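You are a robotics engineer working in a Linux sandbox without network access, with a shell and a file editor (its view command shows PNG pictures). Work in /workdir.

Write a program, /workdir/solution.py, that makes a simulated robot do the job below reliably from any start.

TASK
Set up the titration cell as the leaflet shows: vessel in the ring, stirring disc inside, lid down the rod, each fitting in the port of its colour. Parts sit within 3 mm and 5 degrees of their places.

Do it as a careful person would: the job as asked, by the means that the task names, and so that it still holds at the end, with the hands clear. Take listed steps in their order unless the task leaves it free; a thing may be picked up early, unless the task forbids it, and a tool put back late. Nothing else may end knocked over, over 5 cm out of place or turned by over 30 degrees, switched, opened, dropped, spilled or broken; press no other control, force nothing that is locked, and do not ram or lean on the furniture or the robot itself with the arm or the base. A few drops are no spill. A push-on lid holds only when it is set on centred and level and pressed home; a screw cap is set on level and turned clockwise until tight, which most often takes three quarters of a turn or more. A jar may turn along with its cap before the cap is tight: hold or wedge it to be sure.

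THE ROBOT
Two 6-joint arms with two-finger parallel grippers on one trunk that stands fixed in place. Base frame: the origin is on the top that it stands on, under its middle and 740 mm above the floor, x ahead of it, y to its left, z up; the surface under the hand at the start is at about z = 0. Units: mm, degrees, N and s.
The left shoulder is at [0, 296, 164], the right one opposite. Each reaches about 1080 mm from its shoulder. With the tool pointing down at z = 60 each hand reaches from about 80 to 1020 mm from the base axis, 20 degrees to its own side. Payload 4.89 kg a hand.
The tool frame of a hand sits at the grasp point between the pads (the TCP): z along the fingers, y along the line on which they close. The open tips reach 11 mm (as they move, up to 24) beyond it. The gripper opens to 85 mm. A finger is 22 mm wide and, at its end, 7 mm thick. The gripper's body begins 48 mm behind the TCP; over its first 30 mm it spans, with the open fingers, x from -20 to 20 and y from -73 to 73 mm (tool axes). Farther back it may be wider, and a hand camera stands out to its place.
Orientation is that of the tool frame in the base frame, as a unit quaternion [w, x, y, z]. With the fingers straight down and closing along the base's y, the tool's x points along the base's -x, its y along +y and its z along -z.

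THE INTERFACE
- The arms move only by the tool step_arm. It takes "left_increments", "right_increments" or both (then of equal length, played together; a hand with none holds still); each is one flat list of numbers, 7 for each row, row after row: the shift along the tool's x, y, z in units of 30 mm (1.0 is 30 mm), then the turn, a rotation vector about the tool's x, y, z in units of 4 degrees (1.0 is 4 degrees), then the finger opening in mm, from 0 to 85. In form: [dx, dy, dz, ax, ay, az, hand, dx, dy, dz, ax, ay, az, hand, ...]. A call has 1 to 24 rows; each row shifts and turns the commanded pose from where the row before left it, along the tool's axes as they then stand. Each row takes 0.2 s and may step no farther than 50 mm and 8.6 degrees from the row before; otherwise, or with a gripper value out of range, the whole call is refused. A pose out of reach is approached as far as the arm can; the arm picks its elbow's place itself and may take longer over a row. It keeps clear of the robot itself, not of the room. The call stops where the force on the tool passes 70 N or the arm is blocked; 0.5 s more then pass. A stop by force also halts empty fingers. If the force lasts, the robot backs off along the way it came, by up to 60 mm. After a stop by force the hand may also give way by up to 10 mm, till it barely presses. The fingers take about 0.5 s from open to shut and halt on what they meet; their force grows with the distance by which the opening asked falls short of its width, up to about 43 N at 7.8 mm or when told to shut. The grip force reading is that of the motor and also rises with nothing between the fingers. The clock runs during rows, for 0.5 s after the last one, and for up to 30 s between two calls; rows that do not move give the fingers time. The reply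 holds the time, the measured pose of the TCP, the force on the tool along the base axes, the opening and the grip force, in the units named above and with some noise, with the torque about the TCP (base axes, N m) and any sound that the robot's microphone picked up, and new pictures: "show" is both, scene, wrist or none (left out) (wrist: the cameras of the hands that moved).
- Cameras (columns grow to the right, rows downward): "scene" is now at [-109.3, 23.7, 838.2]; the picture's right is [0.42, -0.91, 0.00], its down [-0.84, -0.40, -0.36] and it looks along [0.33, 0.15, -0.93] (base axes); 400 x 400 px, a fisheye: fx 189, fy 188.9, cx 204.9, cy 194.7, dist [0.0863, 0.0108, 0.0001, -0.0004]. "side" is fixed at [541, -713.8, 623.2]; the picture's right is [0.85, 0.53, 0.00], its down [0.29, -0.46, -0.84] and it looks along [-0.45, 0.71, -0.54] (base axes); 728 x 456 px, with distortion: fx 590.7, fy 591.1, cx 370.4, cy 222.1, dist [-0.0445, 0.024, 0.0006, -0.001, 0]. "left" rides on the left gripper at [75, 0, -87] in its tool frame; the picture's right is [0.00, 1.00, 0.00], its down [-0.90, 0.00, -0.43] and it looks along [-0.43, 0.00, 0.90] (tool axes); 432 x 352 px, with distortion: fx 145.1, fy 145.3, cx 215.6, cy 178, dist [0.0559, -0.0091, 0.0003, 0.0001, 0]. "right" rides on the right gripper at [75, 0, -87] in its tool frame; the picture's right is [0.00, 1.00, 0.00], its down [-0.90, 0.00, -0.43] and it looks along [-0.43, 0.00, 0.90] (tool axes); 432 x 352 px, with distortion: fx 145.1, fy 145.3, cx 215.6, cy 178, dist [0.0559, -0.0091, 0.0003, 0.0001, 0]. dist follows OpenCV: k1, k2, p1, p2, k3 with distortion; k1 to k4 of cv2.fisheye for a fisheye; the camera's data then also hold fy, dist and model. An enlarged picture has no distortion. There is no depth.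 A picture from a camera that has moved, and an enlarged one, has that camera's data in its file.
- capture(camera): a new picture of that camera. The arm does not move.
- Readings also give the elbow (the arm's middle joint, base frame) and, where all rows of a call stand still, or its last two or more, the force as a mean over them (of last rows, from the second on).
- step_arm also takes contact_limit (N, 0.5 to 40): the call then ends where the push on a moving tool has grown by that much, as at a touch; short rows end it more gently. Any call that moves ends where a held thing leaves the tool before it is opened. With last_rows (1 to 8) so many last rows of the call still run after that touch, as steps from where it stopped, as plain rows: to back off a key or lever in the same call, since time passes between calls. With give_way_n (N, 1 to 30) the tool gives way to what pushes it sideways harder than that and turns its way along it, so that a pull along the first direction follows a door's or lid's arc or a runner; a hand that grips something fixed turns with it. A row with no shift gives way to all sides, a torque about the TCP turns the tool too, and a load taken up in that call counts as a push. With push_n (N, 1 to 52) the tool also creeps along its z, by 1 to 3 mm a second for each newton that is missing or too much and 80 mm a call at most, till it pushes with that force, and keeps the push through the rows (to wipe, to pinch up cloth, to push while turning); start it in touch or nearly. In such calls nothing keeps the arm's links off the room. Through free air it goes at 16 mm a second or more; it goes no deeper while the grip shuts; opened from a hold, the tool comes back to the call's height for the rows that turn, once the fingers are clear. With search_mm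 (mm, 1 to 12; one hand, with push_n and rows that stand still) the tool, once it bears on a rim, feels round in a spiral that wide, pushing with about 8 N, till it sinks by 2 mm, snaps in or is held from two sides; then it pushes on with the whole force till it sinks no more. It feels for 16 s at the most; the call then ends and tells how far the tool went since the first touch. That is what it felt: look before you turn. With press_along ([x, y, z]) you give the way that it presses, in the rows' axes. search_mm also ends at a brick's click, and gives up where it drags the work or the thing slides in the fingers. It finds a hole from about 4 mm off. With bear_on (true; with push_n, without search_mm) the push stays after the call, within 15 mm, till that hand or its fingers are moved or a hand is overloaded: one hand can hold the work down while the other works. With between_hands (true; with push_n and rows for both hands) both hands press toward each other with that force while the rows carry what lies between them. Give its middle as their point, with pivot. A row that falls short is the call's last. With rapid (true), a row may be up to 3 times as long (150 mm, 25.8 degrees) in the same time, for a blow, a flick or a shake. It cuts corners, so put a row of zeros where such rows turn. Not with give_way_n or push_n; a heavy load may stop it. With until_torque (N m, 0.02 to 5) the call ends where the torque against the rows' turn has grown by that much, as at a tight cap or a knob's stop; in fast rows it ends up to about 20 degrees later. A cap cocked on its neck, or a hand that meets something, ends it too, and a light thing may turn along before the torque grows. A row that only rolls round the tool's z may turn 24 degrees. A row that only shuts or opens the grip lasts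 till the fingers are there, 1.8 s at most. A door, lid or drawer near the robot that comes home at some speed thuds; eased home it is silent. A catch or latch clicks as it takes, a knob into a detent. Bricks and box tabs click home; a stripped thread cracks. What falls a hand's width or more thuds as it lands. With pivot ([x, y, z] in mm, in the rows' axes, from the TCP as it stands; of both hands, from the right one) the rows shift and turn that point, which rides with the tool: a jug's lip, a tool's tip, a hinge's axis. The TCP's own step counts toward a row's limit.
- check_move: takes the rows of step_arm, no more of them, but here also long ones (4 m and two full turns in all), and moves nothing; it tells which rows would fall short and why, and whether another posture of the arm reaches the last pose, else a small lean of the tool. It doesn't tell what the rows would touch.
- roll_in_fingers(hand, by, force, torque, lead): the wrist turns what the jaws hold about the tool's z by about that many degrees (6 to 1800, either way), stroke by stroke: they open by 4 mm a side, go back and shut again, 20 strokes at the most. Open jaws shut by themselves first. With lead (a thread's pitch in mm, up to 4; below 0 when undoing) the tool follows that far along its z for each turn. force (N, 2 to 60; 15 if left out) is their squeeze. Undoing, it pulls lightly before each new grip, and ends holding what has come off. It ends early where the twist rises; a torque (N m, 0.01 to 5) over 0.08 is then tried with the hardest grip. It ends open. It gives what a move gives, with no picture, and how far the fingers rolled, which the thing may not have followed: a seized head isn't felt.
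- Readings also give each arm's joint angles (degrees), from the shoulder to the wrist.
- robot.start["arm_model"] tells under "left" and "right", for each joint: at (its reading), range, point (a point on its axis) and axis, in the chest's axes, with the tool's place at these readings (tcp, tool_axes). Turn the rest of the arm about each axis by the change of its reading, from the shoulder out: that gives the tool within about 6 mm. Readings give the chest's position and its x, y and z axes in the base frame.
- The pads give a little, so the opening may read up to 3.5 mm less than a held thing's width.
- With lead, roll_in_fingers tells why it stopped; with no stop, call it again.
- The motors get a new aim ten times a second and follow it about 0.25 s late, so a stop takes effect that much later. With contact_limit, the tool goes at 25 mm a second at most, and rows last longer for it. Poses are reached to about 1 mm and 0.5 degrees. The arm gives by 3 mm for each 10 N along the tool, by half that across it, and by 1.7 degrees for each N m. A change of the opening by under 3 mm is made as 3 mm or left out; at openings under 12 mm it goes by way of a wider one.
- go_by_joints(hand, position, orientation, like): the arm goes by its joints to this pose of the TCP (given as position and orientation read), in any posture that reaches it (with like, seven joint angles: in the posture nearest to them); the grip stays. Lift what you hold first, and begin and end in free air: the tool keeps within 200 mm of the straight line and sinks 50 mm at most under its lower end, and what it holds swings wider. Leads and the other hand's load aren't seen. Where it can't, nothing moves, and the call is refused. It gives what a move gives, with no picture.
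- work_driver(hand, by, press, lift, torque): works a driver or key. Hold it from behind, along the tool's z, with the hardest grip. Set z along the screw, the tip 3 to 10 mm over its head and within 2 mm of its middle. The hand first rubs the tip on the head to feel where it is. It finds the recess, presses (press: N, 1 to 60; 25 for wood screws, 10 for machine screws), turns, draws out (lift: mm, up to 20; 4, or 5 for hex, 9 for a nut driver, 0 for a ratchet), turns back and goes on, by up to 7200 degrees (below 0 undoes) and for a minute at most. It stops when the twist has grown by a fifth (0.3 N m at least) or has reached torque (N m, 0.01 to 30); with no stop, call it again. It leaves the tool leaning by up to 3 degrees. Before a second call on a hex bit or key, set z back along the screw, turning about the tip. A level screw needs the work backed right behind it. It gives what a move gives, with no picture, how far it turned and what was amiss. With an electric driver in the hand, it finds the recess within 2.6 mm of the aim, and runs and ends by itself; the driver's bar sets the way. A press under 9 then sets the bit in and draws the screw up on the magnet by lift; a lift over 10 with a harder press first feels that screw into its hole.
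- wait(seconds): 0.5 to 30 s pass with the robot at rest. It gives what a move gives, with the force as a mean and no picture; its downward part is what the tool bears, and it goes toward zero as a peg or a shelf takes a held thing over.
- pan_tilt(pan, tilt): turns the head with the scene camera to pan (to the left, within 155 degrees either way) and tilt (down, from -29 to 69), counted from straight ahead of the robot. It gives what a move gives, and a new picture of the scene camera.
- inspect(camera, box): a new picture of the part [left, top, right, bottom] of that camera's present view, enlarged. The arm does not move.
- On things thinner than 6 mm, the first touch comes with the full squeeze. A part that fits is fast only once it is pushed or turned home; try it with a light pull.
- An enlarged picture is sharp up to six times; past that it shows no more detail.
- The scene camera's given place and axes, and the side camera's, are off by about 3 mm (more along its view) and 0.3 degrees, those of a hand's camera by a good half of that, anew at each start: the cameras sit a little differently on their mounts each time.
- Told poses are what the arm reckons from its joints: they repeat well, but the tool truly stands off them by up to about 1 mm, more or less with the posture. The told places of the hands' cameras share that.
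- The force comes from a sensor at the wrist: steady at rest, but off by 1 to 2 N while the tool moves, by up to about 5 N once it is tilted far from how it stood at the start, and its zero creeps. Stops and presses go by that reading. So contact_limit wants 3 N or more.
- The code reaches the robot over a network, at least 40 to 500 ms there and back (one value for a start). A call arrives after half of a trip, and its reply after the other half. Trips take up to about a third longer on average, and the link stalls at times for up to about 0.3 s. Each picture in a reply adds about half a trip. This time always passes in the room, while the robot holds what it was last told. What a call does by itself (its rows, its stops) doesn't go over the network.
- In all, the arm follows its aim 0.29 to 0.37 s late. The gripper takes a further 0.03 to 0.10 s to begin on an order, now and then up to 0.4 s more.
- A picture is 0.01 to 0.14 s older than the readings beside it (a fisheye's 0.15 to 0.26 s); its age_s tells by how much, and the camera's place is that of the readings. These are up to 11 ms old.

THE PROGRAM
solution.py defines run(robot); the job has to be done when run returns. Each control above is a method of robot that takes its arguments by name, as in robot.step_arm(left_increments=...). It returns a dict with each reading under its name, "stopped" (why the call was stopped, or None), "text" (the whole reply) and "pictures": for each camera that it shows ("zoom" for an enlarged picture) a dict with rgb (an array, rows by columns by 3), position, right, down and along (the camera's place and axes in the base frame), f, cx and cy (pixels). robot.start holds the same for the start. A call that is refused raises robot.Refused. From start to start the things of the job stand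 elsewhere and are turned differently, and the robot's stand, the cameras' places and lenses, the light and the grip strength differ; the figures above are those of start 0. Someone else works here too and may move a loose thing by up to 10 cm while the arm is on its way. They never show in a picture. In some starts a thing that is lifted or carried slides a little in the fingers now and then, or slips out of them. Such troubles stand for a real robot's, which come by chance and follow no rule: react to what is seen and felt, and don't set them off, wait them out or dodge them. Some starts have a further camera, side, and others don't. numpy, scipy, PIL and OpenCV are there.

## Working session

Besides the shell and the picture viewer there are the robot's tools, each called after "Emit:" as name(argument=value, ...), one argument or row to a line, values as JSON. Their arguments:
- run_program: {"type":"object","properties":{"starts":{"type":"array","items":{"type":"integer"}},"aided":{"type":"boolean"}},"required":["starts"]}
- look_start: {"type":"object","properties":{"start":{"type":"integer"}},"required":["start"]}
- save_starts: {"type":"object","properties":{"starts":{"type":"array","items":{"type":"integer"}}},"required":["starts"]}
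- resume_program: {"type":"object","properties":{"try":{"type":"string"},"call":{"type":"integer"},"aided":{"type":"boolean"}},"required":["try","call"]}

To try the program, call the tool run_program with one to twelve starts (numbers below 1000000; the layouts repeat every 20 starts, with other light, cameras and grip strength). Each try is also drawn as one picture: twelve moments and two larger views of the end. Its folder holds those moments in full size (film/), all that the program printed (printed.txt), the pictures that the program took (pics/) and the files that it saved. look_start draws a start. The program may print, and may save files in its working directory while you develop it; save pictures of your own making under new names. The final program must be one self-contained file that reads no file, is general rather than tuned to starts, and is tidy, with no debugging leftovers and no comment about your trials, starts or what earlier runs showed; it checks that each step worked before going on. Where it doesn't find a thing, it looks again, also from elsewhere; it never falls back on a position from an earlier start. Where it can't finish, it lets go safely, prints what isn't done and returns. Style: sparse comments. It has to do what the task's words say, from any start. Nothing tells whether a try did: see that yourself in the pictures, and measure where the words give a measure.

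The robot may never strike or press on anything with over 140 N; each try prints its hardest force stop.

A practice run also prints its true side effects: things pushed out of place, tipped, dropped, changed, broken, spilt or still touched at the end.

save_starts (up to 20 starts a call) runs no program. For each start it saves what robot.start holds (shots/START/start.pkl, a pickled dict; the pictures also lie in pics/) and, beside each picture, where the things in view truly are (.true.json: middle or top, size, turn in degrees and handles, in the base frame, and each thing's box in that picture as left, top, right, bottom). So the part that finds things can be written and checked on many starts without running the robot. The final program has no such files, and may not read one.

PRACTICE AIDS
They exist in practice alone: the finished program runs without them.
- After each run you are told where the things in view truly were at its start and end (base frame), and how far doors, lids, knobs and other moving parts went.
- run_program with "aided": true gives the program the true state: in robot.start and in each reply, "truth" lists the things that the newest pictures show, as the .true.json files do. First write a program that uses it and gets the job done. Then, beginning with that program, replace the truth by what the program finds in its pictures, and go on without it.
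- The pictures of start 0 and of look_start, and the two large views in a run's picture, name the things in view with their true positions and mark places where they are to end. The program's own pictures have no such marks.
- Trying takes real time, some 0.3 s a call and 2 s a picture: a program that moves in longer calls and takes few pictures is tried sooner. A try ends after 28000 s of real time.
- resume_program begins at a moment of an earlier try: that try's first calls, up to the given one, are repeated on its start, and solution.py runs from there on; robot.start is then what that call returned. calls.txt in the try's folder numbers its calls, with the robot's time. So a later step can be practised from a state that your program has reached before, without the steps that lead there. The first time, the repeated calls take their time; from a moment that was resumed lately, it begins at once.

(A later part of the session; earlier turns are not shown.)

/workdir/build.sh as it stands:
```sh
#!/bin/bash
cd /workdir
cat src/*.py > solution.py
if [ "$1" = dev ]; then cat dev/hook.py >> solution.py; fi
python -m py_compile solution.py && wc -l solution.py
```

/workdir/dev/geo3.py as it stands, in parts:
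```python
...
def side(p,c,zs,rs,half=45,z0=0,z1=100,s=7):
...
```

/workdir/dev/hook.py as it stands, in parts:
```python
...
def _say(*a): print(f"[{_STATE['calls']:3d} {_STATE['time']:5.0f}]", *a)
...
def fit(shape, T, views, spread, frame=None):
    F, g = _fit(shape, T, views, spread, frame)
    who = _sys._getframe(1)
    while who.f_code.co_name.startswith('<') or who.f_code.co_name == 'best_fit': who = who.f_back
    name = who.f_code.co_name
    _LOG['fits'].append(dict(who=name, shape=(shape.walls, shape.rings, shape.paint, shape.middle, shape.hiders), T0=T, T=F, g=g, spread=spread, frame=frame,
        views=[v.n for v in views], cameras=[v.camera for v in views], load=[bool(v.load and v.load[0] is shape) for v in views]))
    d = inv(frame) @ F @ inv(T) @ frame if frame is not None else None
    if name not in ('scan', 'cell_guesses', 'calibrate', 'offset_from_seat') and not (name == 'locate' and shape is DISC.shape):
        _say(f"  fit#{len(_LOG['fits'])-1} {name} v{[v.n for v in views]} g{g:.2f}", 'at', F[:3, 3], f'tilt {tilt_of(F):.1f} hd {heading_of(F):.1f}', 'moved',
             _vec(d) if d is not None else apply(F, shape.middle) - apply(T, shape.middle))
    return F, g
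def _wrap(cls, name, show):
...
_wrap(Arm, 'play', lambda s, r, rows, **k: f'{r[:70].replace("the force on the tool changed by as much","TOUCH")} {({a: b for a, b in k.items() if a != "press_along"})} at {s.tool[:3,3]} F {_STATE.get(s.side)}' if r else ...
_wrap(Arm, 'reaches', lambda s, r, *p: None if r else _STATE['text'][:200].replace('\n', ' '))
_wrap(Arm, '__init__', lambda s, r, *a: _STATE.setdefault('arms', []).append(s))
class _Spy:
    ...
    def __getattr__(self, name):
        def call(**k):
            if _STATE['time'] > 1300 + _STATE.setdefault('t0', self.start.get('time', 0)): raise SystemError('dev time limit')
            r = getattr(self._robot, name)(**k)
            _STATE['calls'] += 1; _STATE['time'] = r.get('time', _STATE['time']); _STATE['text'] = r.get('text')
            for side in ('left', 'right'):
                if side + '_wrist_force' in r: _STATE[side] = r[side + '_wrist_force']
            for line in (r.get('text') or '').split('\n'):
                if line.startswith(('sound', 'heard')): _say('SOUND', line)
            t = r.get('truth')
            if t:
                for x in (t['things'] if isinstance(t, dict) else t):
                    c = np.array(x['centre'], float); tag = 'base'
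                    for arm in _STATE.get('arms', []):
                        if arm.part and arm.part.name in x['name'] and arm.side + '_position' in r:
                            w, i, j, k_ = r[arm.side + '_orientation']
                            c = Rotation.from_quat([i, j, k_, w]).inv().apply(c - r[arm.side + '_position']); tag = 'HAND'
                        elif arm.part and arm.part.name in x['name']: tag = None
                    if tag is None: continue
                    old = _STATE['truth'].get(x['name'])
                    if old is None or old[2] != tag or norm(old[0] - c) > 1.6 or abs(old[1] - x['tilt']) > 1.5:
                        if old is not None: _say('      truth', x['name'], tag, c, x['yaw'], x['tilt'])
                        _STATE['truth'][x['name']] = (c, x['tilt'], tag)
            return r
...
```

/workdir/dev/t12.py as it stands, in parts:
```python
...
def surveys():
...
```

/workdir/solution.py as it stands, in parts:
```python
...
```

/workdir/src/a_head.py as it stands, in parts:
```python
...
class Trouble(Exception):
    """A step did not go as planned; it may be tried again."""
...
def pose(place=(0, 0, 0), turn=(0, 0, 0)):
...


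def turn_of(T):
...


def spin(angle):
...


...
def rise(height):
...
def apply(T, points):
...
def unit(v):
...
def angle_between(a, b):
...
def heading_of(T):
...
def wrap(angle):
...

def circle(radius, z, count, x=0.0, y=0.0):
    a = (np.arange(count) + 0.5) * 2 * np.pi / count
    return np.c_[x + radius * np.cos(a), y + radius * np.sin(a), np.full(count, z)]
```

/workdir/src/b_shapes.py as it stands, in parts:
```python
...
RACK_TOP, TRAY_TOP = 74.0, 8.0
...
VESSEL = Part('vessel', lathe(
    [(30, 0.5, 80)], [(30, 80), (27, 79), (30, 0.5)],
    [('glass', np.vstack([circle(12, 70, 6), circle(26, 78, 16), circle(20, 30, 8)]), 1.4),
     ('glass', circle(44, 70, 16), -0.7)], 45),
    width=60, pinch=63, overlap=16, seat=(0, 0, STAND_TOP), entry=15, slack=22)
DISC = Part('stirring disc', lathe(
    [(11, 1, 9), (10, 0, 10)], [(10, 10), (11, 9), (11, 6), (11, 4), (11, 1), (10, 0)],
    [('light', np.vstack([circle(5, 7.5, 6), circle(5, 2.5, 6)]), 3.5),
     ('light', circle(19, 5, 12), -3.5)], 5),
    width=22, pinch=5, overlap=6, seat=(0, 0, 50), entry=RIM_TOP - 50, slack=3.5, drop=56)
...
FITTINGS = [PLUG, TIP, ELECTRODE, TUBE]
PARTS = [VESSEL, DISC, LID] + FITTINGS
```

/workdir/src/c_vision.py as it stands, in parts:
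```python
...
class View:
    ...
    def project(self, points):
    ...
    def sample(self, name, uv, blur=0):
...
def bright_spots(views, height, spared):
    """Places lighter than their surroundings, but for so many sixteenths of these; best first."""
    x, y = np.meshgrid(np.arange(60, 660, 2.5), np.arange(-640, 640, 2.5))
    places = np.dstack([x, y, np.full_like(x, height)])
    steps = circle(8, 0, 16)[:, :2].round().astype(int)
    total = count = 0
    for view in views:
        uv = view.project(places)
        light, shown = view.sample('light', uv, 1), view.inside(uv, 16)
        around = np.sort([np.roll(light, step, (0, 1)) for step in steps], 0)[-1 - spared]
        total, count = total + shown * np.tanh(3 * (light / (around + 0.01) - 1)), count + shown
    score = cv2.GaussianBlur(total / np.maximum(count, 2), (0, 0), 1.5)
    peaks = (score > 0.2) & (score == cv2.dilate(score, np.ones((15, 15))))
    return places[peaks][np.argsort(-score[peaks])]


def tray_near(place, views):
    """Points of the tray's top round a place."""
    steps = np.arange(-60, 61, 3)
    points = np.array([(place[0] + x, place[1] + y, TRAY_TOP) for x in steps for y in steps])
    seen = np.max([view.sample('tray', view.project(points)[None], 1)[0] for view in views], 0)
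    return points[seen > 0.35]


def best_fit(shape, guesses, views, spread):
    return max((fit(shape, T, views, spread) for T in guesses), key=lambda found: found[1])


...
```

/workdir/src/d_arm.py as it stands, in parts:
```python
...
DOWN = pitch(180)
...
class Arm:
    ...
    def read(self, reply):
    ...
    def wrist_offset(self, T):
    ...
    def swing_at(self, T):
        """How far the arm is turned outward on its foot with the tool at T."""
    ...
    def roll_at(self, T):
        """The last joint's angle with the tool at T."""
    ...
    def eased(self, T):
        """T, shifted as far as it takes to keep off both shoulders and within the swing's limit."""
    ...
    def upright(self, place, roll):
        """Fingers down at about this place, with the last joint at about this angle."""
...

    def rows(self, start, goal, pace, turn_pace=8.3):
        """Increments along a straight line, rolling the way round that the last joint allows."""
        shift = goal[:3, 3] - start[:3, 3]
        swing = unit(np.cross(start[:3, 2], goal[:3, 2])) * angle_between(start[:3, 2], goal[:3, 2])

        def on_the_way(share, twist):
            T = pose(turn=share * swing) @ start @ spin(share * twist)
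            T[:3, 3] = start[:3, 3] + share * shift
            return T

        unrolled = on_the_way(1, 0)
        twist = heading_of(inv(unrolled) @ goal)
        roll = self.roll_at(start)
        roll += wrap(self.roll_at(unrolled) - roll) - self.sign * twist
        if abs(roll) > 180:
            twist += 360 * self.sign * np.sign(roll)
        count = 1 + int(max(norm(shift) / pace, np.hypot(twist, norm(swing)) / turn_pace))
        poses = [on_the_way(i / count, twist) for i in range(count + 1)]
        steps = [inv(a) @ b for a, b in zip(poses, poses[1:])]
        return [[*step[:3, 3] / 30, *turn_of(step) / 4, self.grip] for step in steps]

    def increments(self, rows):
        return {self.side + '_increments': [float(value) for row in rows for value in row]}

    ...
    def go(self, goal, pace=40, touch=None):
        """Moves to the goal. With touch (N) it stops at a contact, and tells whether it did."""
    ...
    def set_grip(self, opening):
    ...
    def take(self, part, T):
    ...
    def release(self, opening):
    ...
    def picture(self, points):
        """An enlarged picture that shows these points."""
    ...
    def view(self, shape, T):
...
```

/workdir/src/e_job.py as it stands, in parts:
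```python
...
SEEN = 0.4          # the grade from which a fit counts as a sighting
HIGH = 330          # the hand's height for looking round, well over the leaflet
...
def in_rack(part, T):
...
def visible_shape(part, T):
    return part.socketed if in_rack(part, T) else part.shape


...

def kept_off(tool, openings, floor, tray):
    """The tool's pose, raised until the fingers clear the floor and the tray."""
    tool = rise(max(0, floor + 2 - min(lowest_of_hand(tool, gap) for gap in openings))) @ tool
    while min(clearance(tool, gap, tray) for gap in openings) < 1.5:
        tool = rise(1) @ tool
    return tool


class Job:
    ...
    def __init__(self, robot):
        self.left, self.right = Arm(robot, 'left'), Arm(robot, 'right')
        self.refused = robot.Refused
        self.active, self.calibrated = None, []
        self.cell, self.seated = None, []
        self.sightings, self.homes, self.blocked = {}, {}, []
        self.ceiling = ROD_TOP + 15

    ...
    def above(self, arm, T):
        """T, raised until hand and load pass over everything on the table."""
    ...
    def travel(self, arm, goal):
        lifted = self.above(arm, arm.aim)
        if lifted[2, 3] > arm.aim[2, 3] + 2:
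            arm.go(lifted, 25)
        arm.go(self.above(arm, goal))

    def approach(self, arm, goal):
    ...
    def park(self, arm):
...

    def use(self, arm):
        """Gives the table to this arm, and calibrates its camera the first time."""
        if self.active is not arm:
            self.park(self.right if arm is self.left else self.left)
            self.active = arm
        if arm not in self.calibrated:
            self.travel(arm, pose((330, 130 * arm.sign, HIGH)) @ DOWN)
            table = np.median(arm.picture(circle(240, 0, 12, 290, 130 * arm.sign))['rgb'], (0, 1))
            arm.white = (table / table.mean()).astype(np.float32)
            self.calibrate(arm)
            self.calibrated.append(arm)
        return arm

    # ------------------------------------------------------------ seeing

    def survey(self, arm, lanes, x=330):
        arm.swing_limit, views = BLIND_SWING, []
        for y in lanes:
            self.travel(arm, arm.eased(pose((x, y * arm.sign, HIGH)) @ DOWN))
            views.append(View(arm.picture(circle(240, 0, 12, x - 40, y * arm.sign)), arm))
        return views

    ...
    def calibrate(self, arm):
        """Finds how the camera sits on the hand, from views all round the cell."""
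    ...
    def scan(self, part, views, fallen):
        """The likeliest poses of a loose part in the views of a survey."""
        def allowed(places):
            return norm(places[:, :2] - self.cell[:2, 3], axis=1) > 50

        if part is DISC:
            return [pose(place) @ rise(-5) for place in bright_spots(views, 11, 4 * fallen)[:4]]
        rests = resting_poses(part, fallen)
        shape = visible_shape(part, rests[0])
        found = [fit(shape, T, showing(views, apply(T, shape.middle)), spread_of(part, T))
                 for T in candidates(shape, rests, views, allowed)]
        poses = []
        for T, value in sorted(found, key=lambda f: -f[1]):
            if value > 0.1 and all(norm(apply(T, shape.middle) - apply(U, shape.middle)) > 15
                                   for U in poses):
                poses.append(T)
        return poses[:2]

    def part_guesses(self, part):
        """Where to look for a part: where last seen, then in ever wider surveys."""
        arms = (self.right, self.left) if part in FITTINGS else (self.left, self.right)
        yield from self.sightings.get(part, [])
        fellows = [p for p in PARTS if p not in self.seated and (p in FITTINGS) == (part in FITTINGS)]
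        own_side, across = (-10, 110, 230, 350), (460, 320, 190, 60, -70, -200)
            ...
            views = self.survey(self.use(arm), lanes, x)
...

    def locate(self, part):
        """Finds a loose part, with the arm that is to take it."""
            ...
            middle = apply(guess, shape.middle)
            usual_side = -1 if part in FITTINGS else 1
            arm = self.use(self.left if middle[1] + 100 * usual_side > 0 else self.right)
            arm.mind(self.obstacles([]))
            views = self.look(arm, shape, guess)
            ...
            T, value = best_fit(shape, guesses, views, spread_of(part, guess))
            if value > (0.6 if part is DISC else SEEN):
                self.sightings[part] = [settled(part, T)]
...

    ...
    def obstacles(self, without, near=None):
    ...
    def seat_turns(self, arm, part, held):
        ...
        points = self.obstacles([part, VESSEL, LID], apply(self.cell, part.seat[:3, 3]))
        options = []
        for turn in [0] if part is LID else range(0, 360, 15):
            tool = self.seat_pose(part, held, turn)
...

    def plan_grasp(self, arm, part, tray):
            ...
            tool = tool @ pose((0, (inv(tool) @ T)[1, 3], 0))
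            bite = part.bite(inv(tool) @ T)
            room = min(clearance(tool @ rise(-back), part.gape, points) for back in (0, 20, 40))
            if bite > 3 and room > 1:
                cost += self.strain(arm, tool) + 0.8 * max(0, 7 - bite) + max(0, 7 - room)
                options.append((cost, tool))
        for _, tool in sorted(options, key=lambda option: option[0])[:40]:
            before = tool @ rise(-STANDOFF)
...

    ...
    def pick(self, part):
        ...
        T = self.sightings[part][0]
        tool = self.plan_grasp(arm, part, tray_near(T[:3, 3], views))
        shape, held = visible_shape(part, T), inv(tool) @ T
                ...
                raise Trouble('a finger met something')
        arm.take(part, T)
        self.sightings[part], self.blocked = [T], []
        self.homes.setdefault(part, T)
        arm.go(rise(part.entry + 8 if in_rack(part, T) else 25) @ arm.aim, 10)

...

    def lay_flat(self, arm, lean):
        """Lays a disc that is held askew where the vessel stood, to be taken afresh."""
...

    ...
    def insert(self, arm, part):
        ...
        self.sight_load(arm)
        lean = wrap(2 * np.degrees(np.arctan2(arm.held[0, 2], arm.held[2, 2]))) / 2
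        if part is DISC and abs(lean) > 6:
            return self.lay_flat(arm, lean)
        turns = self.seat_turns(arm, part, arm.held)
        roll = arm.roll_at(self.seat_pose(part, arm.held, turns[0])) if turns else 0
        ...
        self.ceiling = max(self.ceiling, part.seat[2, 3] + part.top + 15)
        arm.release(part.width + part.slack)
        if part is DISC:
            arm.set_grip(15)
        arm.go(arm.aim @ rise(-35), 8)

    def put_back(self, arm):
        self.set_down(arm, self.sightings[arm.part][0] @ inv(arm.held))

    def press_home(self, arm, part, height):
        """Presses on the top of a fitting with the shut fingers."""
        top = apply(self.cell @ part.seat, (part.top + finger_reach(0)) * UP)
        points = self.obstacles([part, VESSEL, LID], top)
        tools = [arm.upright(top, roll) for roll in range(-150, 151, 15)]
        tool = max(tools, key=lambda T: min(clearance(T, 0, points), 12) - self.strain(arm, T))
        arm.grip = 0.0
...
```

```bash
cd /workdir && cat src/*.py > solution.py && cat >> solution.py <<'E'

np.set_printoptions(precision=1, suppress=True)
def run(robot):
    r = robot.start
    print(r['text'][:1500])
    class A(Arm):
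        def __init__(s):
            s.robot, s.side, s.sign, s.foot = robot, 'right', -1, np.array([60., -420]); s.read(r); s.aim = s.tool; s.grip = 85.; s.part = None; s.swing_limit = 88
    arm = A()
    print('tilt', angle_between(arm.tool[:3, 2], -UP), 'roll', arm.roll_at(arm.tool), 'swing', arm.swing_at(arm.tool), norm(arm.wrist_offset(arm.tool)))
    for d in ((0, 0, 20), (20, 0, 0), (0, 20, 0), (0, -20, 0), (40, 40, 40)):
        print(d, robot.check_move(**arm.increments(arm.rows(arm.aim, pose(d) @ arm.aim, 40)))['text'][:400])
    r = robot.step_arm(**arm.increments(arm.rows(arm.aim, pose((0, 0, 20)) @ arm.aim, 40)))
    print(r['text'][:900])
E
```

```text
(no output)
```

Emit:
resume_program(
  try="027_start11",
  call=366,
  aided=false,
)

```text
start 11: the program ran to its end; ended at 660 s after 6 calls; force stops 0; side effects: tc disc is still touched; tc dryer is still touched; picture: runs/029_start11/film.png
truly, at the start (base frame, mm): titration stand middle [225.0, -16.0, 80.0], turned 146.0 degrees; titration vessel middle [264.0, 278.0, 48.0], turned 78.0 degrees; stirring disc middle [188.0, 327.0, 10.0], turned 23.0 degrees; cell lid middle [188.0, 151.0, 22.0], turned -66.0 degrees; septum plug middle [207.0, -311.0, 76.0], turned -93.0 degrees; dosing tip middle [212.0, -227.0, 61.0], turned -93.0 degrees; platinum electrode middle [205.0, -353.0, 69.0], turned -93.0 degrees; drying tube middle [210.0, -269.0, 102.0], turned -93.0 degrees; lens wipe box middle [540.0, -510.0, 35.0], turned -97.0 degrees; titration cell leaflet middle [455.0, 0.0, 133.0], turned -98.0 degrees
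truly, at the end (base frame, mm): titration stand middle [225.0, -16.0, 80.0], turned 146.0 degrees; titration vessel middle [232.0, -5.0, 86.0], turned -1.0 degrees; stirring disc middle [534.0, 386.0, 428.0], turned 113.0 degrees; cell lid middle [188.0, 151.0, 22.0], turned -66.0 degrees; septum plug middle [251.0, -349.0, 76.0], turned -79.0 degrees; dosing tip middle [239.0, -266.0, 61.0], turned -85.0 degrees; platinum electrode middle [258.0, -391.0, 69.0], turned -83.0 degrees; drying tube middle [246.0, -307.0, 102.0], turned -85.0 degrees; fitting holder middle [245.0, -329.0, 37.0], turned -82.0 degrees; lens wipe box middle [540.0, -510.0, 35.0], turned -97.0 degrees
time: 658.2
left_position: [539.4, 385.5, 450.5]
left_orientation: [0.003, 0.0, 1.0, 0.002]
left_wrist_force: [-0.9, -0.6, -0.6]
left_ft_torque: [0.09, -0.16, 0.02]
left_opening: 21.6
left_gripper_force: 25.5
left_joint angles: [-12.0, -2.4, 0.0, 77.0, 75.0, 90.1, -12.0]
left_elbow: [44.1, 410.1, 589.1]
right_position: [249.4, -432.4, 308.7]
right_orientation: [0.0, 0.236, 0.972, -0.003]
right_wrist_force: [-0.3, 0.2, -0.1]
right_ft_torque: [0.0, -0.01, -0.01]
right_opening: 85.2
right_gripper_force: 0.0
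right_joint angles: [-48.2, -52.3, 0.0, 123.5, 71.4, 90.2, -20.9]
right_elbow: [-159.0, -164.9, 424.1]
right hand out of reach, approached as far as the arm can: row 3 (row 3: the arm would meet the robot's body; short by 18.0 mm and 3.0 degrees)
right joints allow a turn about the tool's z of: [190.0, -150.0]
chest position: [-0.1, -0.1, 164.0]
chest axes: [[1.0, 0.0, 0.0], [0.0, 1.0, 0.0], [0.0, 0.0, 1.0]]
head pan, tilt: [-7.9, 54.4]
tilt 0.3436911702698906 roll -20.429844492752245 swing 47.72384275874747 190.0604739051894
(0, 0, 20) every row is in reach
(20, 0, 0) every row is in reach
(0, 20, 0) right hand would fall short: row 1 (row 1: the arm would meet the robot's body; short by 19.0 mm and 0.0 degrees; no clear posture reaches the last pose from here; it does with the tool turned by [-13.0, 7.0, 0.0] degrees about the base axes)
(0, -20, 0) every row is in reach
(40, 40, 40) every row is in reach
time: 659.9
left_position: [539.5, 385.4, 450.5]
left_orientation: [0.003, 0.0, 1.0, 0.002]
left_wrist_force: [-1.0, -1.0, -0.9]
left_ft_torque: [0.14, -0.17, 0.02]
left_opening: 21.6
left_gripper_force: 25.7
left_joint angles: [-12.0, -2.3, 0.0, 77.0, 75.0, 90.1, -12.0]
left_elbow: [44.1, 410.1, 589.1]
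right_position: [249.6, -432.6, 328.9]
right_orientation: [0.0, 0.236, 0.972, -0.002]
right_wrist_force: [-0.2, 0.4, -1.0]
right_ft_torque: [-0.05, -0.01, -0.02]
right_opening: 85.2
right_gripper_force: 0.0
right_joint angles: [-48.4, -51.2, 0.0, 120.2, 69.2, 90.1, -21.0]
right_elbow: [-155.1, -168.1, 430.0]
right joints allow a turn about the tool's z of: [190.0, -150.0]
chest position: [-0.0, -0.1, 164.0]
chest axes: [[1.0, 0.0, 0.0], [0.0, 1.0, 0.0], [0.0, 0.0, 1.0]]
head pan, tilt: [-7.9, 54.4]
```

```bash
cd /workdir && cat > dev/ed.py <<'E'
def sub(f,a,b):
    s=open(f).read(); assert s.count(a)==1,(f,a,s.count(a)); open(f,'w').write(s.replace(a,b))
def between(f,a,b,new):
    s=open(f).read(); assert s.count(a)==1,(f,a); i=s.index(a); j=s.index(b,i+len(a)); open(f,'w').write(s[:i]+new+s[j:])
A,B,C,D,J,H='src/a_head.py','src/b_shapes.py','src/c_vision.py','src/d_arm.py','src/e_job.py','dev/hook.py'
E
python - <<'E'
exec(open('/workdir/dev/ed.py').read())
sub(B,"np.vstack([circle(5, 7.5, 6), circle(5, 2.5, 6)]), 3.5),","np.vstack([circle(6, 10, 6), circle(6, 0, 6)]), 3.5),")
sub(A,'''def circle(''','''def grid(xs, ys, z):
    x, y = np.meshgrid(xs, ys)
    return np.dstack([x, y, np.full(x.shape, z)])


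def circle(''')
sub(C,'''    x, y = np.meshgrid(np.arange(60, 660, 2.5), np.arange(-640, 640, 2.5))
    places = np.dstack([x, y, np.full_like(x, height)])
''','''    places = grid(np.arange(60, 600, 2.5), np.arange(-600, 600, 2.5), height)
''')
sub(C,'''    peaks = (score > 0.2) & (score == cv2.dilate(score, np.ones((15, 15))))
''','''    score, places = score[12:-12, 12:-12], places[12:-12, 12:-12]
    peaks = (score > 0.2) & (score == cv2.dilate(score, np.ones((15, 15))))
''')
between(C,"def tray_near(","def best_fit",'''def on_tray(place, reach, step, views, margin=0):
    """Points on the tray's top round a place, with so much bare tray about each."""
    steps = np.arange(-reach, reach + 1, step)
    points = grid(place[0] + steps, place[1] + steps, TRAY_TOP).reshape(-1, 3)
    about = points[:, None] + np.vstack([circle(margin, 0, 12), circle(margin / 2, 0, 6)])
    seen = np.max([view.sample('tray', view.project(about), 1) for view in views], 0)
    return points[seen.min(1) > 0.35]


''')
between(D,"    def rows(self","    def increments",'''    def path(self, start, goal, pace, turn_pace=8.3):
        """Poses along a straight line, rolling the way round that the last joint allows."""
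        shift = goal[:3, 3] - start[:3, 3]
        swing = unit(np.cross(start[:3, 2], goal[:3, 2])) * angle_between(start[:3, 2], goal[:3, 2])

        def on_the_way(share, twist):
            T = pose(turn=share * swing) @ start @ spin(share * twist)
            T[:3, 3] = start[:3, 3] + share * shift
            return T

        unrolled = on_the_way(1, 0)
        twist = heading_of(inv(unrolled) @ goal)
        roll = self.roll_at(start)
        roll += wrap(self.roll_at(unrolled) - roll) - self.sign * twist
        if abs(roll) > 180:
            twist += 360 * self.sign * np.sign(roll)
        count = 1 + int(max(norm(shift) / pace, np.hypot(twist, norm(swing)) / turn_pace))
        return [on_the_way(i / count, twist) for i in range(count + 1)]

    def rows(self, start, goal, *paces):
        poses = self.path(start, goal, *paces)
        steps = [inv(a) @ b for a, b in zip(poses, poses[1:])]
        return [[*step[:3, 3] / 30, *turn_of(step) / 4, self.grip] for step in steps]

''')
sub(J,'''        arm.go(self.above(arm, goal))
''','''        goal = self.above(arm, goal)
        tightest = max(arm.path(arm.aim, goal, 30), key=lambda T: norm(arm.eased(T) - T))
        if norm(arm.eased(tightest) - tightest) > 10:
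            arm.go(self.above(arm, arm.eased(tightest)))
        arm.go(goal)
''')
sub(J,'''    return part.socketed if in_rack(part, T) else part.shape
''','''    if part is DISC:
        return part.shaded
    return part.socketed if in_rack(part, T) else part.shape
''')
sub(J,"value > (0.6 if part is DISC else SEEN)","value > (0.55 if part is DISC else SEEN)")
sub(J,'''def kept_off(''','''def lean_of(held):
    """How far the disc leans in the fingers, whichever face is up."""
    return wrap(2 * np.degrees(np.arctan2(held[0, 2], held[2, 2]))) / 2


def askew(part, held):
    """Whether this is the disc, held so that the fingers would not fit into the vessel."""
    return part is DISC and (abs(lean_of(held)) > 6 or abs(apply(held, DISC.shape.middle)[0]) > 2.5)


def kept_off(''')
sub(J,'''            bite = part.bite(inv(tool) @ T)
            room =''','''            held = inv(tool) @ T
            bite = part.bite(held)
            room =''')
sub(J,"                options.append((cost, tool))\n        for _, tool in sorted(options, key=lambda option: option[0])[:40]:",
      "                options.append((cost + 12 * askew(part, held), tool))\n        for _, tool in sorted(options, key=lambda option: option[0])[:60]:")
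sub(J,"tray_near(T[:3, 3], views)","on_tray(T[:3, 3], 60, 3, views)")
between(J,"    def use(self, arm):","    # ------------------------------------------------------------ seeing",'''    def use(self, arm):
        """Gives the table to this arm; the first time, it calibrates and looks over its side."""
        if self.active is not arm:
            self.park(self.right if arm is self.left else self.left)
            self.active = arm
        if arm not in self.ready:
            self.travel(arm, pose((330, 130 * arm.sign, HIGH)) @ DOWN)
            table = np.median(arm.picture(circle(240, 0, 12, 290, 130 * arm.sign))['rgb'], (0, 1))
            arm.white = (table / table.mean()).astype(np.float32)
            self.calibrate(arm)
            self.take_stock(arm)
            self.ready.append(arm)
        return arm

''')
sub(J,"self.active, self.calibrated = None, []","self.active, self.ready = None, []")
between(J,"    def part_guesses(","    def locate(",'''    def take_stock(self, arm):
        """Surveys the arm's own side for the loose parts that belong there."""
        views = self.survey(arm, (-10, 110, 230, 350))
        for part in PARTS:
            if part not in self.seated and self.arm_for(part) is arm:
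                self.sightings[part] = self.scan(part, views, fallen=False)
        return views

    def arm_for(self, part, y=0):
        """The arm on the part's usual side, unless it lies well over on the other."""
        return self.left if y > (100 if part in FITTINGS else -100) else self.right

    def part_guesses(self, part):
        """Where to look for a part: where last seen, then in ever wider surveys."""
        usual = self.arm_for(part)
        if usual not in self.ready:
            self.use(usual)
        yield from self.sightings[part]
        views = self.take_stock(self.use(usual))
        yield from self.sightings[part]
        yield from self.scan(part, views, fallen=True)
        across = (460, 320, 190, 60, -70, -200)
        other = self.left if usual is self.right else self.right
        for arm, x, lanes in ((usual, 260, across), (usual, 430, across), (other, 330, across[:4])):
            views = self.survey(self.use(arm), lanes, x)
            for fallen in (False, True):
                yield from self.scan(part, views, fallen)
        raise Trouble('it is not to be found')

''')
sub(J,'''            usual_side = -1 if part in FITTINGS else 1
            arm = self.use(self.left if middle[1] + 100 * usual_side > 0 else self.right)
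''','''            arm = self.use(self.arm_for(part, middle[1]))
''')
between(J,"    def lay_flat(","        options = []\n        for heading",'''    def free_spot(self, arm):
        """A bare place on the tray from which the disc can be taken with the fingers upright."""
        home = self.homes[VESSEL][:3, 3]
        views = self.survey(arm, arm.sign * home[1] - np.array([120, 0]))
        spots, points = on_tray(home, 200, 10, views, margin=28), self.obstacles([DISC])
        if not len(spots):
            raise Trouble('there is no room to lay it flat')
        room = norm(spots[:, None, :2] - points[:, :2], axis=2).min(1)
        cramp = np.maximum(0, 265 - norm(spots[:, :2] - arm.foot, axis=1))
        return spots[np.argmax(np.minimum(room, 80) - 3 * cramp)]

    def lay_flat(self, arm):
        """Lays a disc that is held askew on the tray, to be taken afresh."""
        spot, lean = self.free_spot(arm), lean_of(arm.held)
        points = self.obstacles([DISC], spot)
''')
sub(J,'''        lean = wrap(2 * np.degrees(np.arctan2(arm.held[0, 2], arm.held[2, 2]))) / 2
        if part is DISC and abs(lean) > 6:
            return self.lay_flat(arm, lean)
''','''        if askew(part, arm.held):
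            return self.lay_flat(arm)
''')
sub(J,'''        arm.release(part.width + part.slack)
        if part is DISC:
            arm.set_grip(15)
        arm.go(arm.aim @ rise(-35), 8)
''','''        arm.release(part.width + part.slack)
        if part is DISC:
            self.shed_disc(arm)
        arm.go(arm.aim @ rise(-35), 8)

    def shed_disc(self, arm):
        """Draws the fingers in from the vessel's wall, and feels that the disc has left them."""
        for _ in range(4):
            arm.set_grip(15)
            if arm.opening < 18:
                return
            arm.go(rise(7) @ arm.aim, 4)
            arm.set_grip(DISC.width + DISC.slack)
''')
sub(J,'''        arm.take(part, T)
        self.sightings[part], self.blocked = [T], []
''','''        self.sightings[part] = []
        arm.take(part, T)
        self.sightings[part], self.blocked = [T], []
''')
sub(H,"not (name == 'locate' and shape is DISC.shape)","not (name == 'locate' and shape is DISC.shaded)")
sub(H,"_wrap(Arm, 'reaches'","_wrap(Job, 'free_spot', lambda s, r, arm: str(r))\n_wrap(Arm, 'release', lambda s, r, o: f'{o} -> {s.opening}')\n_wrap(Arm, 'reaches'")
sub(H,"""                if line.startswith(('sound', 'heard')): _say('SOUND', line)
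""","""                if line.startswith(('sound', 'heard')): _say('SOUND', line)
                if 'out of reach' in line and name == 'step_arm': _say('SHORT', line[:170])
""")
E
./build.sh dev && sed -n '/def pick/,/def lower/p' src/e_job.py
```

```text
1370 solution.py
    def pick(self, part):
        arm, views = self.locate(part)
        T = self.sightings[part][0]
        tool = self.plan_grasp(arm, part, on_tray(T[:3, 3], 60, 3, views))
        shape, held = visible_shape(part, T), inv(tool) @ T
        arm.grip = part.gape
        self.approach(arm, tool @ rise(-STANDOFF))
        view = arm.view(shape, T)
        if fit(shape, T, [view], (1.5, 1.5, 1, 2, 2, 1))[1] < 0.8 * SEEN:
            raise Trouble('it has been moved')
        T = fit(shape, T, views + [view], (1, 1, 1, 0, 0, 0))[0]
        if arm.go(T @ inv(held), 4, TOUCH):
            tips = [(0, y * (part.gape / 2 + 4), finger_reach(part.gape)) for y in (-1, 1)]
            arm.go(arm.tool @ rise(-1.5), touch=TOUCH)
            if part.bite(inv(arm.tool) @ T) < 3:
                self.blocked.append(apply(arm.tool, tips))
                arm.go(arm.aim @ rise(-STANDOFF), 10)
                raise Trouble('a finger met something')
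        self.sightings[part] = []
        arm.take(part, T)
        self.sightings[part], self.blocked = [T], []
        self.homes.setdefault(part, T)
        arm.go(rise(part.entry + 8 if in_rack(part, T) else 25) @ arm.aim, 10)

    def set_down(self, arm, goal):
        """Lowers the hand to about the goal, till it or its load bears, and lets go."""
        part = arm.part
        self.approach(arm, rise(12) @ goal)
        arm.go(rise(-10) @ goal, 2, TOUCH)
        arm.go(rise(0.5) @ arm.tool)
        self.sightings[part] = [arm.tool @ arm.held]
        arm.release(part.gape)
        arm.go(arm.aim @ rise(-STANDOFF), 10)

    def free_spot(self, arm):
        """A bare place on the tray from which the disc can be taken with the fingers upright."""
        home = self.homes[VESSEL][:3, 3]
        views = self.survey(arm, arm.sign * home[1] - np.array([120, 0]))
        spots, points = on_tray(home, 200, 10, views, margin=28), self.obstacles([DISC])
        if not len(spots):
            raise Trouble('there is no room to lay it flat')
        room = norm(spots[:, None, :2] - points[:, :2], axis=2).min(1)
        cramp = np.maximum(0, 265 - norm(spots[:, :2] - arm.foot, axis=1))
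        return spots[np.argmax(np.minimum(room, 80) - 3 * cramp)]

    def lay_flat(self, arm):
        """Lays a disc that is held askew on the tray, to be taken afresh."""
        spot, lean = self.free_spot(arm), lean_of(arm.held)
        points = self.obstacles([DISC], spot)
        options = []
        for heading in range(0, 360, 15):
            tool = spin(heading) @ DOWN @ pitch(-np.clip(lean, -42, 42))
            tool = pose((*spot[:2] - apply(tool @ arm.held, DISC.shape.middle)[:2], 0)) @ tool
            tool = rise(spot[2] - arm.lowest(tool)) @ tool
            room = min(clearance(rise(up) @ tool, DISC.gape, points) for up in (0, 25, 50))
            cost = self.strain(arm, tool) + max(0, 15 - room)
            if room > 1 and np.isfinite(cost):
                options.append((cost, tool))
        for _, tool in sorted(options, key=lambda option: option[0]):
            if arm.reaches(self.above(arm, tool), tool):
                return self.set_down(arm, tool)
        raise Trouble('there is no room to lay it flat')

    def lower(self, arm, part, goal):
```

Emit:
run_program(
  starts=[0,11,14],
  aided=true,
)

```text
start 0: the program ran to its end; ended at 495 s after 337 calls; force stops 0; side effects: none; picture: runs/030_start0/film.png
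truly, at the start (base frame, mm): titration stand middle [287.0, -49.0, 80.0], turned -96.0 degrees; titration vessel middle [302.0, 262.0, 48.0], turned -74.0 degrees; stirring disc middle [234.0, 328.0, 11.0], turned 167.0 degrees; cell lid middle [272.0, 139.0, 22.0], turned 152.0 degrees; septum plug middle [275.0, -266.0, 76.0], turned -76.0 degrees; dosing tip middle [254.0, -185.0, 61.0], turned -76.0 degrees; platinum electrode middle [285.0, -307.0, 69.0], turned -76.0 degrees; drying tube middle [264.0, -226.0, 102.0], turned -76.0 degrees; titration cell leaflet middle [546.0, 41.0, 133.0], turned -89.0 degrees; lens wipe box middle [590.0, -510.0, 35.0], turned -97.0 degrees; fitting holder middle [265.0, -247.0, 37.0], turned -76.0 degrees; cell parts holder middle [246.0, 212.0, 4.0], turned -98.0 degrees
truly, at the end (base frame, mm): titration stand middle [287.0, -49.0, 80.0], turned -96.0 degrees; titration vessel middle [273.0, -48.0, 86.0], turned -125.0 degrees; stirring disc middle [273.0, -49.0, 55.0], turned 47.0 degrees; cell lid middle [294.0, -50.0, 133.0], turned -96.0 degrees; septum plug middle [262.0, -34.0, 140.0], turned 8.0 degrees; dosing tip middle [259.0, -58.0, 125.0], turned -66.0 degrees; platinum electrode middle [287.0, -37.0, 133.0], turned -66.0 degrees; drying tube middle [284.0, -61.0, 166.0], turned -7.0 degrees; lens wipe box middle [590.0, -510.0, 35.0], turned -97.0 degrees
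272.6 -47.    0. ] tilt 0.0 hd -96.2 moved [ 0.4  0.5 -0. ]
[301   446] offset_from_seat platinum electrode [-0.1  0.2 -0.6 -0.1 -0.3 -0. ] g0.87 #300 (0.4s)
[305   450]   fit#301 locate v[89, 90] g0.81 at [ 263.1 -226.4   75.1] tilt 0.3 hd 0.0 moved [ 0.2  0.  -0.4]
[305   450] locate drying tube [ 263.2 -226.3   75.1    0.     0.     0. ] g0.81 #301 (0.1s)
[306   450] plan_grasp drying tube tray 296 bite 22.5 tool [ 263.2 -226.3  145.1] tilt 0 lean 0 roll 0 swing -15/88 (1.3s)
[309   456]   fit#302 pick v[91] g0.69 at [ 261.5 -226.9   74.4] tilt 2.5 hd -0.0 moved [-0.3  0.1 -0.8]
[309   456]   fit#303 pick v[89, 90, 91] g0.75 at [ 263.3 -226.1   75.7] tilt 0.0 hd -0.0 moved [0.  0.2 0.6]
[312   462] take drying tube opening 16.8 held [ -0.2   0.   70.8 -23.2 178.5   0.2] (0.0s)
[313   464]       truth drying tube HAND [-0.4  0.5 44.1] -76.0 1
[316   466]   fit#304 sight_load v[92] g0.50 at [ 263.7 -225.9  217.8] tilt 0.0 hd 0.0 moved [ 0.3  0.   0.1  0.  -0.   0. ]
[316   466]   fit#305 sight_load v[92] g0.49 at [ 263.6 -225.9  218.1] tilt 0.2 hd 0.0 moved [ 0.1  0.   0.4  0.  -0.2  0. ]
[316   466]   fit#306 sight_load v[92] g0.58 at [ 266.6 -225.2  211.6] tilt 1.4 hd 0.0 moved [ 4.8  0.  -6.1  0.   1.4  0. ]
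[320   471]   fit#307 find_cell v[93, 94] g0.87 at [272.5 -47.4   0. ] tilt 0.0 hd -96.1 moved [-0.1 -0.3  0. ]
[324   476]   fit#308 sight_load v[95] g0.54 at [283.8 -60.6 161.6] tilt 0.3 hd 69.0 moved [ 0.4  0.   0.   0.  -0.1  0. ]
[324   476]   fit#309 sight_load v[95] g0.53 at [283.8 -60.7 161.9] tilt 0.5 hd 69.0 moved [ 0.2  0.   0.3  0.  -0.3  0. ]
[324   476]   fit#310 sight_load v[95] g0.60 at [284.1 -57.9 155.6] tilt 1.1 hd 69.0 moved [ 4.6  0.  -6.   0.   1.3  0. ]
[325   476]   fit#311 insert v[96] g0.74 at [272.5 -47.2   0. ] tilt 0.0 hd -96.1 moved [-0.   0.2 -0. ]
[325   476]   fit#312 insert v[96] g0.74 at [272.5 -47.2   0. ] tilt 0.0 hd -96.1 moved [-0.   0.2 -0. ]
[328   482] play stopped in row 4 (right hand): the force on the tool changed by as muc {'contact_limit': 4} at [283.3 -61.4 209.8] F [0.1, -0.2, 0.5] (0.0s)
[328   482] lower drying tube left 1.0 xy [-0.4 -0.2] F [0.1, -0.2, 0.5] (0.0s)
[329   484]       truth drying tube base [284. -61. 166.] -7.0 0
[329   484] release 25 -> 25.2 (0.0s)
[335   490]   fit#313 find_cell v[97, 98] g0.84 at [272.5 -47.2   0. ] tilt 0.0 hd -96.1 moved [-0.  0.  0.]
[335   490] offset_from_seat drying tube [-0.2 -0.3  0.6  0.2 -0.2  0. ] g0.80 #315 (0.5s)
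The cell is set up.
views 99 cpu 39

start 11: the program ran to its end; ended at 524 s after 335 calls; force stops 0; side effects: none; picture: runs/030_start11/film.png
truly, at the start (base frame, mm): titration stand middle [225.0, -16.0, 80.0], turned 146.0 degrees; titration vessel middle [264.0, 278.0, 48.0], turned 78.0 degrees; stirring disc middle [188.0, 327.0, 10.0], turned 23.0 degrees; cell lid middle [188.0, 151.0, 22.0], turned -66.0 degrees; septum plug middle [207.0, -311.0, 76.0], turned -93.0 degrees; dosing tip middle [212.0, -227.0, 61.0], turned -93.0 degrees; platinum electrode middle [205.0, -353.0, 69.0], turned -93.0 degrees; drying tube middle [210.0, -269.0, 102.0], turned -93.0 degrees; lens wipe box middle [540.0, -510.0, 35.0], turned -97.0 degrees; titration cell leaflet middle [455.0, 0.0, 133.0], turned -98.0 degrees
truly, at the end (base frame, mm): titration stand middle [225.0, -16.0, 80.0], turned 146.0 degrees; titration vessel middle [232.0, -4.0, 86.0], turned -1.0 degrees; stirring disc middle [233.0, -4.0, 55.0], turned 72.0 degrees; cell lid middle [221.0, -22.0, 133.0], turned 147.0 degrees; septum plug middle [250.0, 0.0, 140.0], turned -125.0 degrees; dosing tip middle [229.0, 14.0, 125.0], turned 173.0 degrees; platinum electrode middle [236.0, -21.0, 133.0], turned -22.0 degrees; drying tube middle [215.0, -7.0, 166.0], turned -127.0 degrees; lens wipe box middle [540.0, -510.0, 35.0], turned -97.0 degrees
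3.7   0. ] tilt 0.0 hd 146.6 moved [ 0.   0.3 -0. ]
[299   472] offset_from_seat platinum electrode [-0.3 -0.3 -0.1  0.2  0.3  0. ] g0.86 #294 (0.4s)
[303   477]   fit#295 locate v[89, 90] g0.73 at [ 209.6 -269.6   74.1] tilt 0.2 hd -0.0 moved [ 0.5  0.3 -0.4]
[303   477] locate drying tube [ 209.7 -269.5   74.1    0.     0.     0. ] g0.73 #295 (0.1s)
[304   477] plan_grasp drying tube tray 380 bite 22.0 tool [ 209.7 -269.5  144. ] tilt 0 lean 0 roll 6 swing -6/19 (0.5s)
[307   482]   fit#296 pick v[91] g0.81 at [ 210.4 -269.1   73. ] tilt 0.1 hd -0.0 moved [ 0.7  0.4 -1. ]
[307   482]   fit#297 pick v[89, 90, 91] g0.74 at [ 209.8 -269.2   74.2] tilt 0.0 hd -0.0 moved [0.2 0.3 0.1]
[310   489] take drying tube opening 16.8 held [ -0.3   0.   70.3  -0.5 179.8  -0.5] (0.0s)
[311   490]       truth drying tube HAND [ 0.1  0.8 42.3] -93.0 0
[314   494]   fit#298 sight_load v[92] g0.59 at [ 215.4 -263.2  217.6] tilt 0.7 hd 0.9 moved [-0.   0.  -0.1  0.  -0.   0. ]
[314   494]   fit#299 sight_load v[92] g0.59 at [ 215.4 -263.2  217.5] tilt 0.7 hd 0.9 moved [ 0.   0.  -0.2  0.  -0.   0. ]
[314   494]   fit#300 sight_load v[92] g0.61 at [ 215.8 -263.1  216.5] tilt 0.7 hd 0.9 moved [ 0.8  0.  -1.2  0.   0.3  0. ]
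[318   499]   fit#301 find_cell v[93, 94] g0.85 at [232.7  -3.5   0. ] tilt 0.0 hd 146.7 moved [-0.1  0.2  0. ]
[322   504]   fit#302 sight_load v[95] g0.49 at [215.7  -6.9 161.3] tilt 0.1 hd -33.1 moved [-0.1  0.  -0.2  0.   0.  -0. ]
[322   504]   fit#303 sight_load v[95] g0.49 at [215.7  -6.9 161. ] tilt 0.1 hd -33.1 moved [ 0.1  0.  -0.4  0.   0.2  0. ]
[322   504]   fit#304 sight_load v[95] g0.53 at [216.3  -7.3 159.6] tilt 0.5 hd -33.1 moved [ 1.2  0.  -1.9  0.   0.6  0. ]
[323   504]   fit#305 insert v[96] g0.73 at [232.8  -3.6   0. ] tilt 0.0 hd 146.6 moved [ 0.2 -0.2  0. ]
[323   504]   fit#306 insert v[96] g0.73 at [232.8  -3.6   0. ] tilt 0.0 hd 146.6 moved [ 0.2 -0.2  0. ]
[326   511] play stopped in row 5 (right hand): the force on the tool changed by as muc {'contact_limit': 4} at [215.6  -7.1 208.5] F [-0.5, 0.6, 0.9] (0.0s)
[326   511] lower drying tube left 0.2 xy [-0.1 -0.3] F [-0.5, 0.6, 0.9] (0.0s)
[327   512]       truth drying tube base [215.  -7. 166.] -127.0 0
[327   512] release 25 -> 25.2 (0.0s)
[333   519]   fit#307 find_cell v[97, 98] g0.82 at [232.7  -3.5   0. ] tilt 0.0 hd 146.7 moved [-0.1  0.1  0. ]
[333   519] offset_from_seat drying tube [ 0.   0.   0.5  0.1 -0.1 -0. ] g0.82 #309 (0.4s)
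The cell is set up.
views 99 cpu 37

start 14: the program ran to its end; ended at 548 s after 375 calls; force stops 0; side effects: none; picture: runs/030_start14/film.png
truly, at the start (base frame, mm): titration stand middle [185.0, -19.0, 80.0], turned -172.0 degrees; titration vessel middle [269.0, 330.0, 48.0], turned 120.0 degrees; stirring disc middle [195.0, 288.0, 13.0], turned 50.0 degrees; cell lid middle [251.0, 161.0, 22.0], turned -106.0 degrees; septum plug middle [222.0, -263.0, 76.0], turned -101.0 degrees; dosing tip middle [238.0, -180.0, 61.0], turned -101.0 degrees; platinum electrode middle [213.0, -304.0, 69.0], turned -101.0 degrees; drying tube middle [230.0, -221.0, 102.0], turned -101.0 degrees; titration cell leaflet middle [456.0, 64.0, 133.0], turned -84.0 degrees; lens wipe box middle [540.0, -510.0, 35.0], turned -97.0 degrees; fitting holder middle [222.0, -241.0, 37.0], turned -101.0 degrees
truly, at the end (base frame, mm): titration stand middle [185.0, -19.0, 80.0], turned -172.0 degrees; titration vessel middle [183.0, -4.0, 86.0], turned 52.0 degrees; stirring disc middle [184.0, -5.0, 55.0], turned 84.0 degrees; cell lid middle [186.0, -26.0, 133.0], turned -172.0 degrees; septum plug middle [194.0, 9.0, 140.0], turned -109.0 degrees; dosing tip middle [169.0, 6.0, 125.0], turned -123.0 degrees; platinum electrode middle [197.0, -16.0, 133.0], turned -4.0 degrees; drying tube middle [172.0, -19.0, 166.0], turned -109.0 degrees; lens wipe box middle [540.0, -510.0, 35.0], turned -97.0 degrees
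 moved [ 0.1 -0.7  0. ]
[339   498] offset_from_seat platinum electrode [-0.3  0.3  0.4  0.1  0.1  0. ] g0.78 #331 (0.4s)
[343   503]   fit#332 locate v[109, 110] g0.78 at [ 229.9 -222.2   74.9] tilt 0.1 hd -0.0 moved [0.7 0.1 0.1]
[343   503] locate drying tube [ 229.9 -222.2   74.9    0.     0.     0. ] g0.78 #332 (0.2s)
[344   503] plan_grasp drying tube tray 472 bite 22.5 tool [ 229.9 -222.2  144.8] tilt 0 lean 0 roll 4 swing -19/88 (0.9s)
[347   508]   fit#333 pick v[111] g0.85 at [ 230.8 -222.1   73. ] tilt 0.2 hd -0.0 moved [ 0.8  0.2 -1.9]
[347   508]   fit#334 pick v[109, 110, 111] g0.79 at [ 230.  -222.1   74.3] tilt 0.0 hd 0.0 moved [ 0.1  0.1 -0.6]
[350   515] take drying tube opening 16.7 held [   0.7    0.    69.3   23.4 -178.4   -0.2] (0.0s)
[351   516]       truth drying tube HAND [ 0.5 -0.2 41.7] -101.0 0
[354   519]   fit#335 sight_load v[112] g0.49 at [ 229.7 -221.6  217.1] tilt 0.1 hd -0.0 moved [-0.1 -0.  -0.4 -0.  -0.1 -0. ]
[354   519]   fit#336 sight_load v[112] g0.50 at [ 230.  -221.6  216.8] tilt 0.1 hd -0.0 moved [ 0.2 -0.  -0.8 -0.  -0.1 -0. ]
[354   519]   fit#337 sight_load v[112] g0.59 at [ 231.5 -221.2  213.2] tilt 0.9 hd -0.0 moved [ 2.8 -0.  -4.3 -0.   0.9 -0. ]
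[358   524]   fit#338 find_cell v[113, 114] g0.82 at [183.2  -5.3   0. ] tilt 0.0 hd -172.7 moved [-0.1  0.2  0. ]
[362   529]   fit#339 sight_load v[115] g0.48 at [172.1 -19.2 160.6] tilt 0.3 hd -7.7 moved [-0.2 -0.  -0.5 -0.  -0.1  0. ]
[362   529]   fit#340 sight_load v[115] g0.50 at [172.4 -19.1 160.1] tilt 0.2 hd -7.7 moved [ 0.2 -0.  -1.1 -0.  -0.  -0. ]
[362   529]   fit#341 sight_load v[115] g0.59 at [174.  -18.9 156.7] tilt 0.9 hd -7.7 moved [ 2.7 -0.  -4.4 -0.   0.9 -0. ]
[363   529]   fit#342 insert v[116] g0.75 at [183.2  -5.3   0. ] tilt 0.0 hd -172.7 moved [-0.1 -0.  -0. ]
[363   529]   fit#343 insert v[116] g0.75 at [183.2  -5.3   0. ] tilt 0.0 hd -172.7 moved [-0.1 -0.  -0. ]
[366   535] play stopped in row 4 (right hand): the force on the tool changed by as muc {'contact_limit': 4} at [172.9 -19.1 208. ] F [0.7, 0.0, 0.6] (0.0s)
[366   535] lower drying tube left 0.7 xy [-0.   0.2] F [0.7, 0.0, 0.6] (0.0s)
[367   537]       truth drying tube base [172. -19. 166.] -109.0 0
[367   537] release 25 -> 25.3 (0.0s)
[373   543]   fit#344 find_cell v[117, 118] g0.77 at [182.8  -5.6   0. ] tilt 0.0 hd -172.4 moved [-0.3 -0.3  0. ]
[373   543] offset_from_seat drying tube [ 0.3  0.   0.7  0.  -0.2 -0. ] g0.73 #346 (0.5s)
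The cell is set up.
views 119 cpu 52
```

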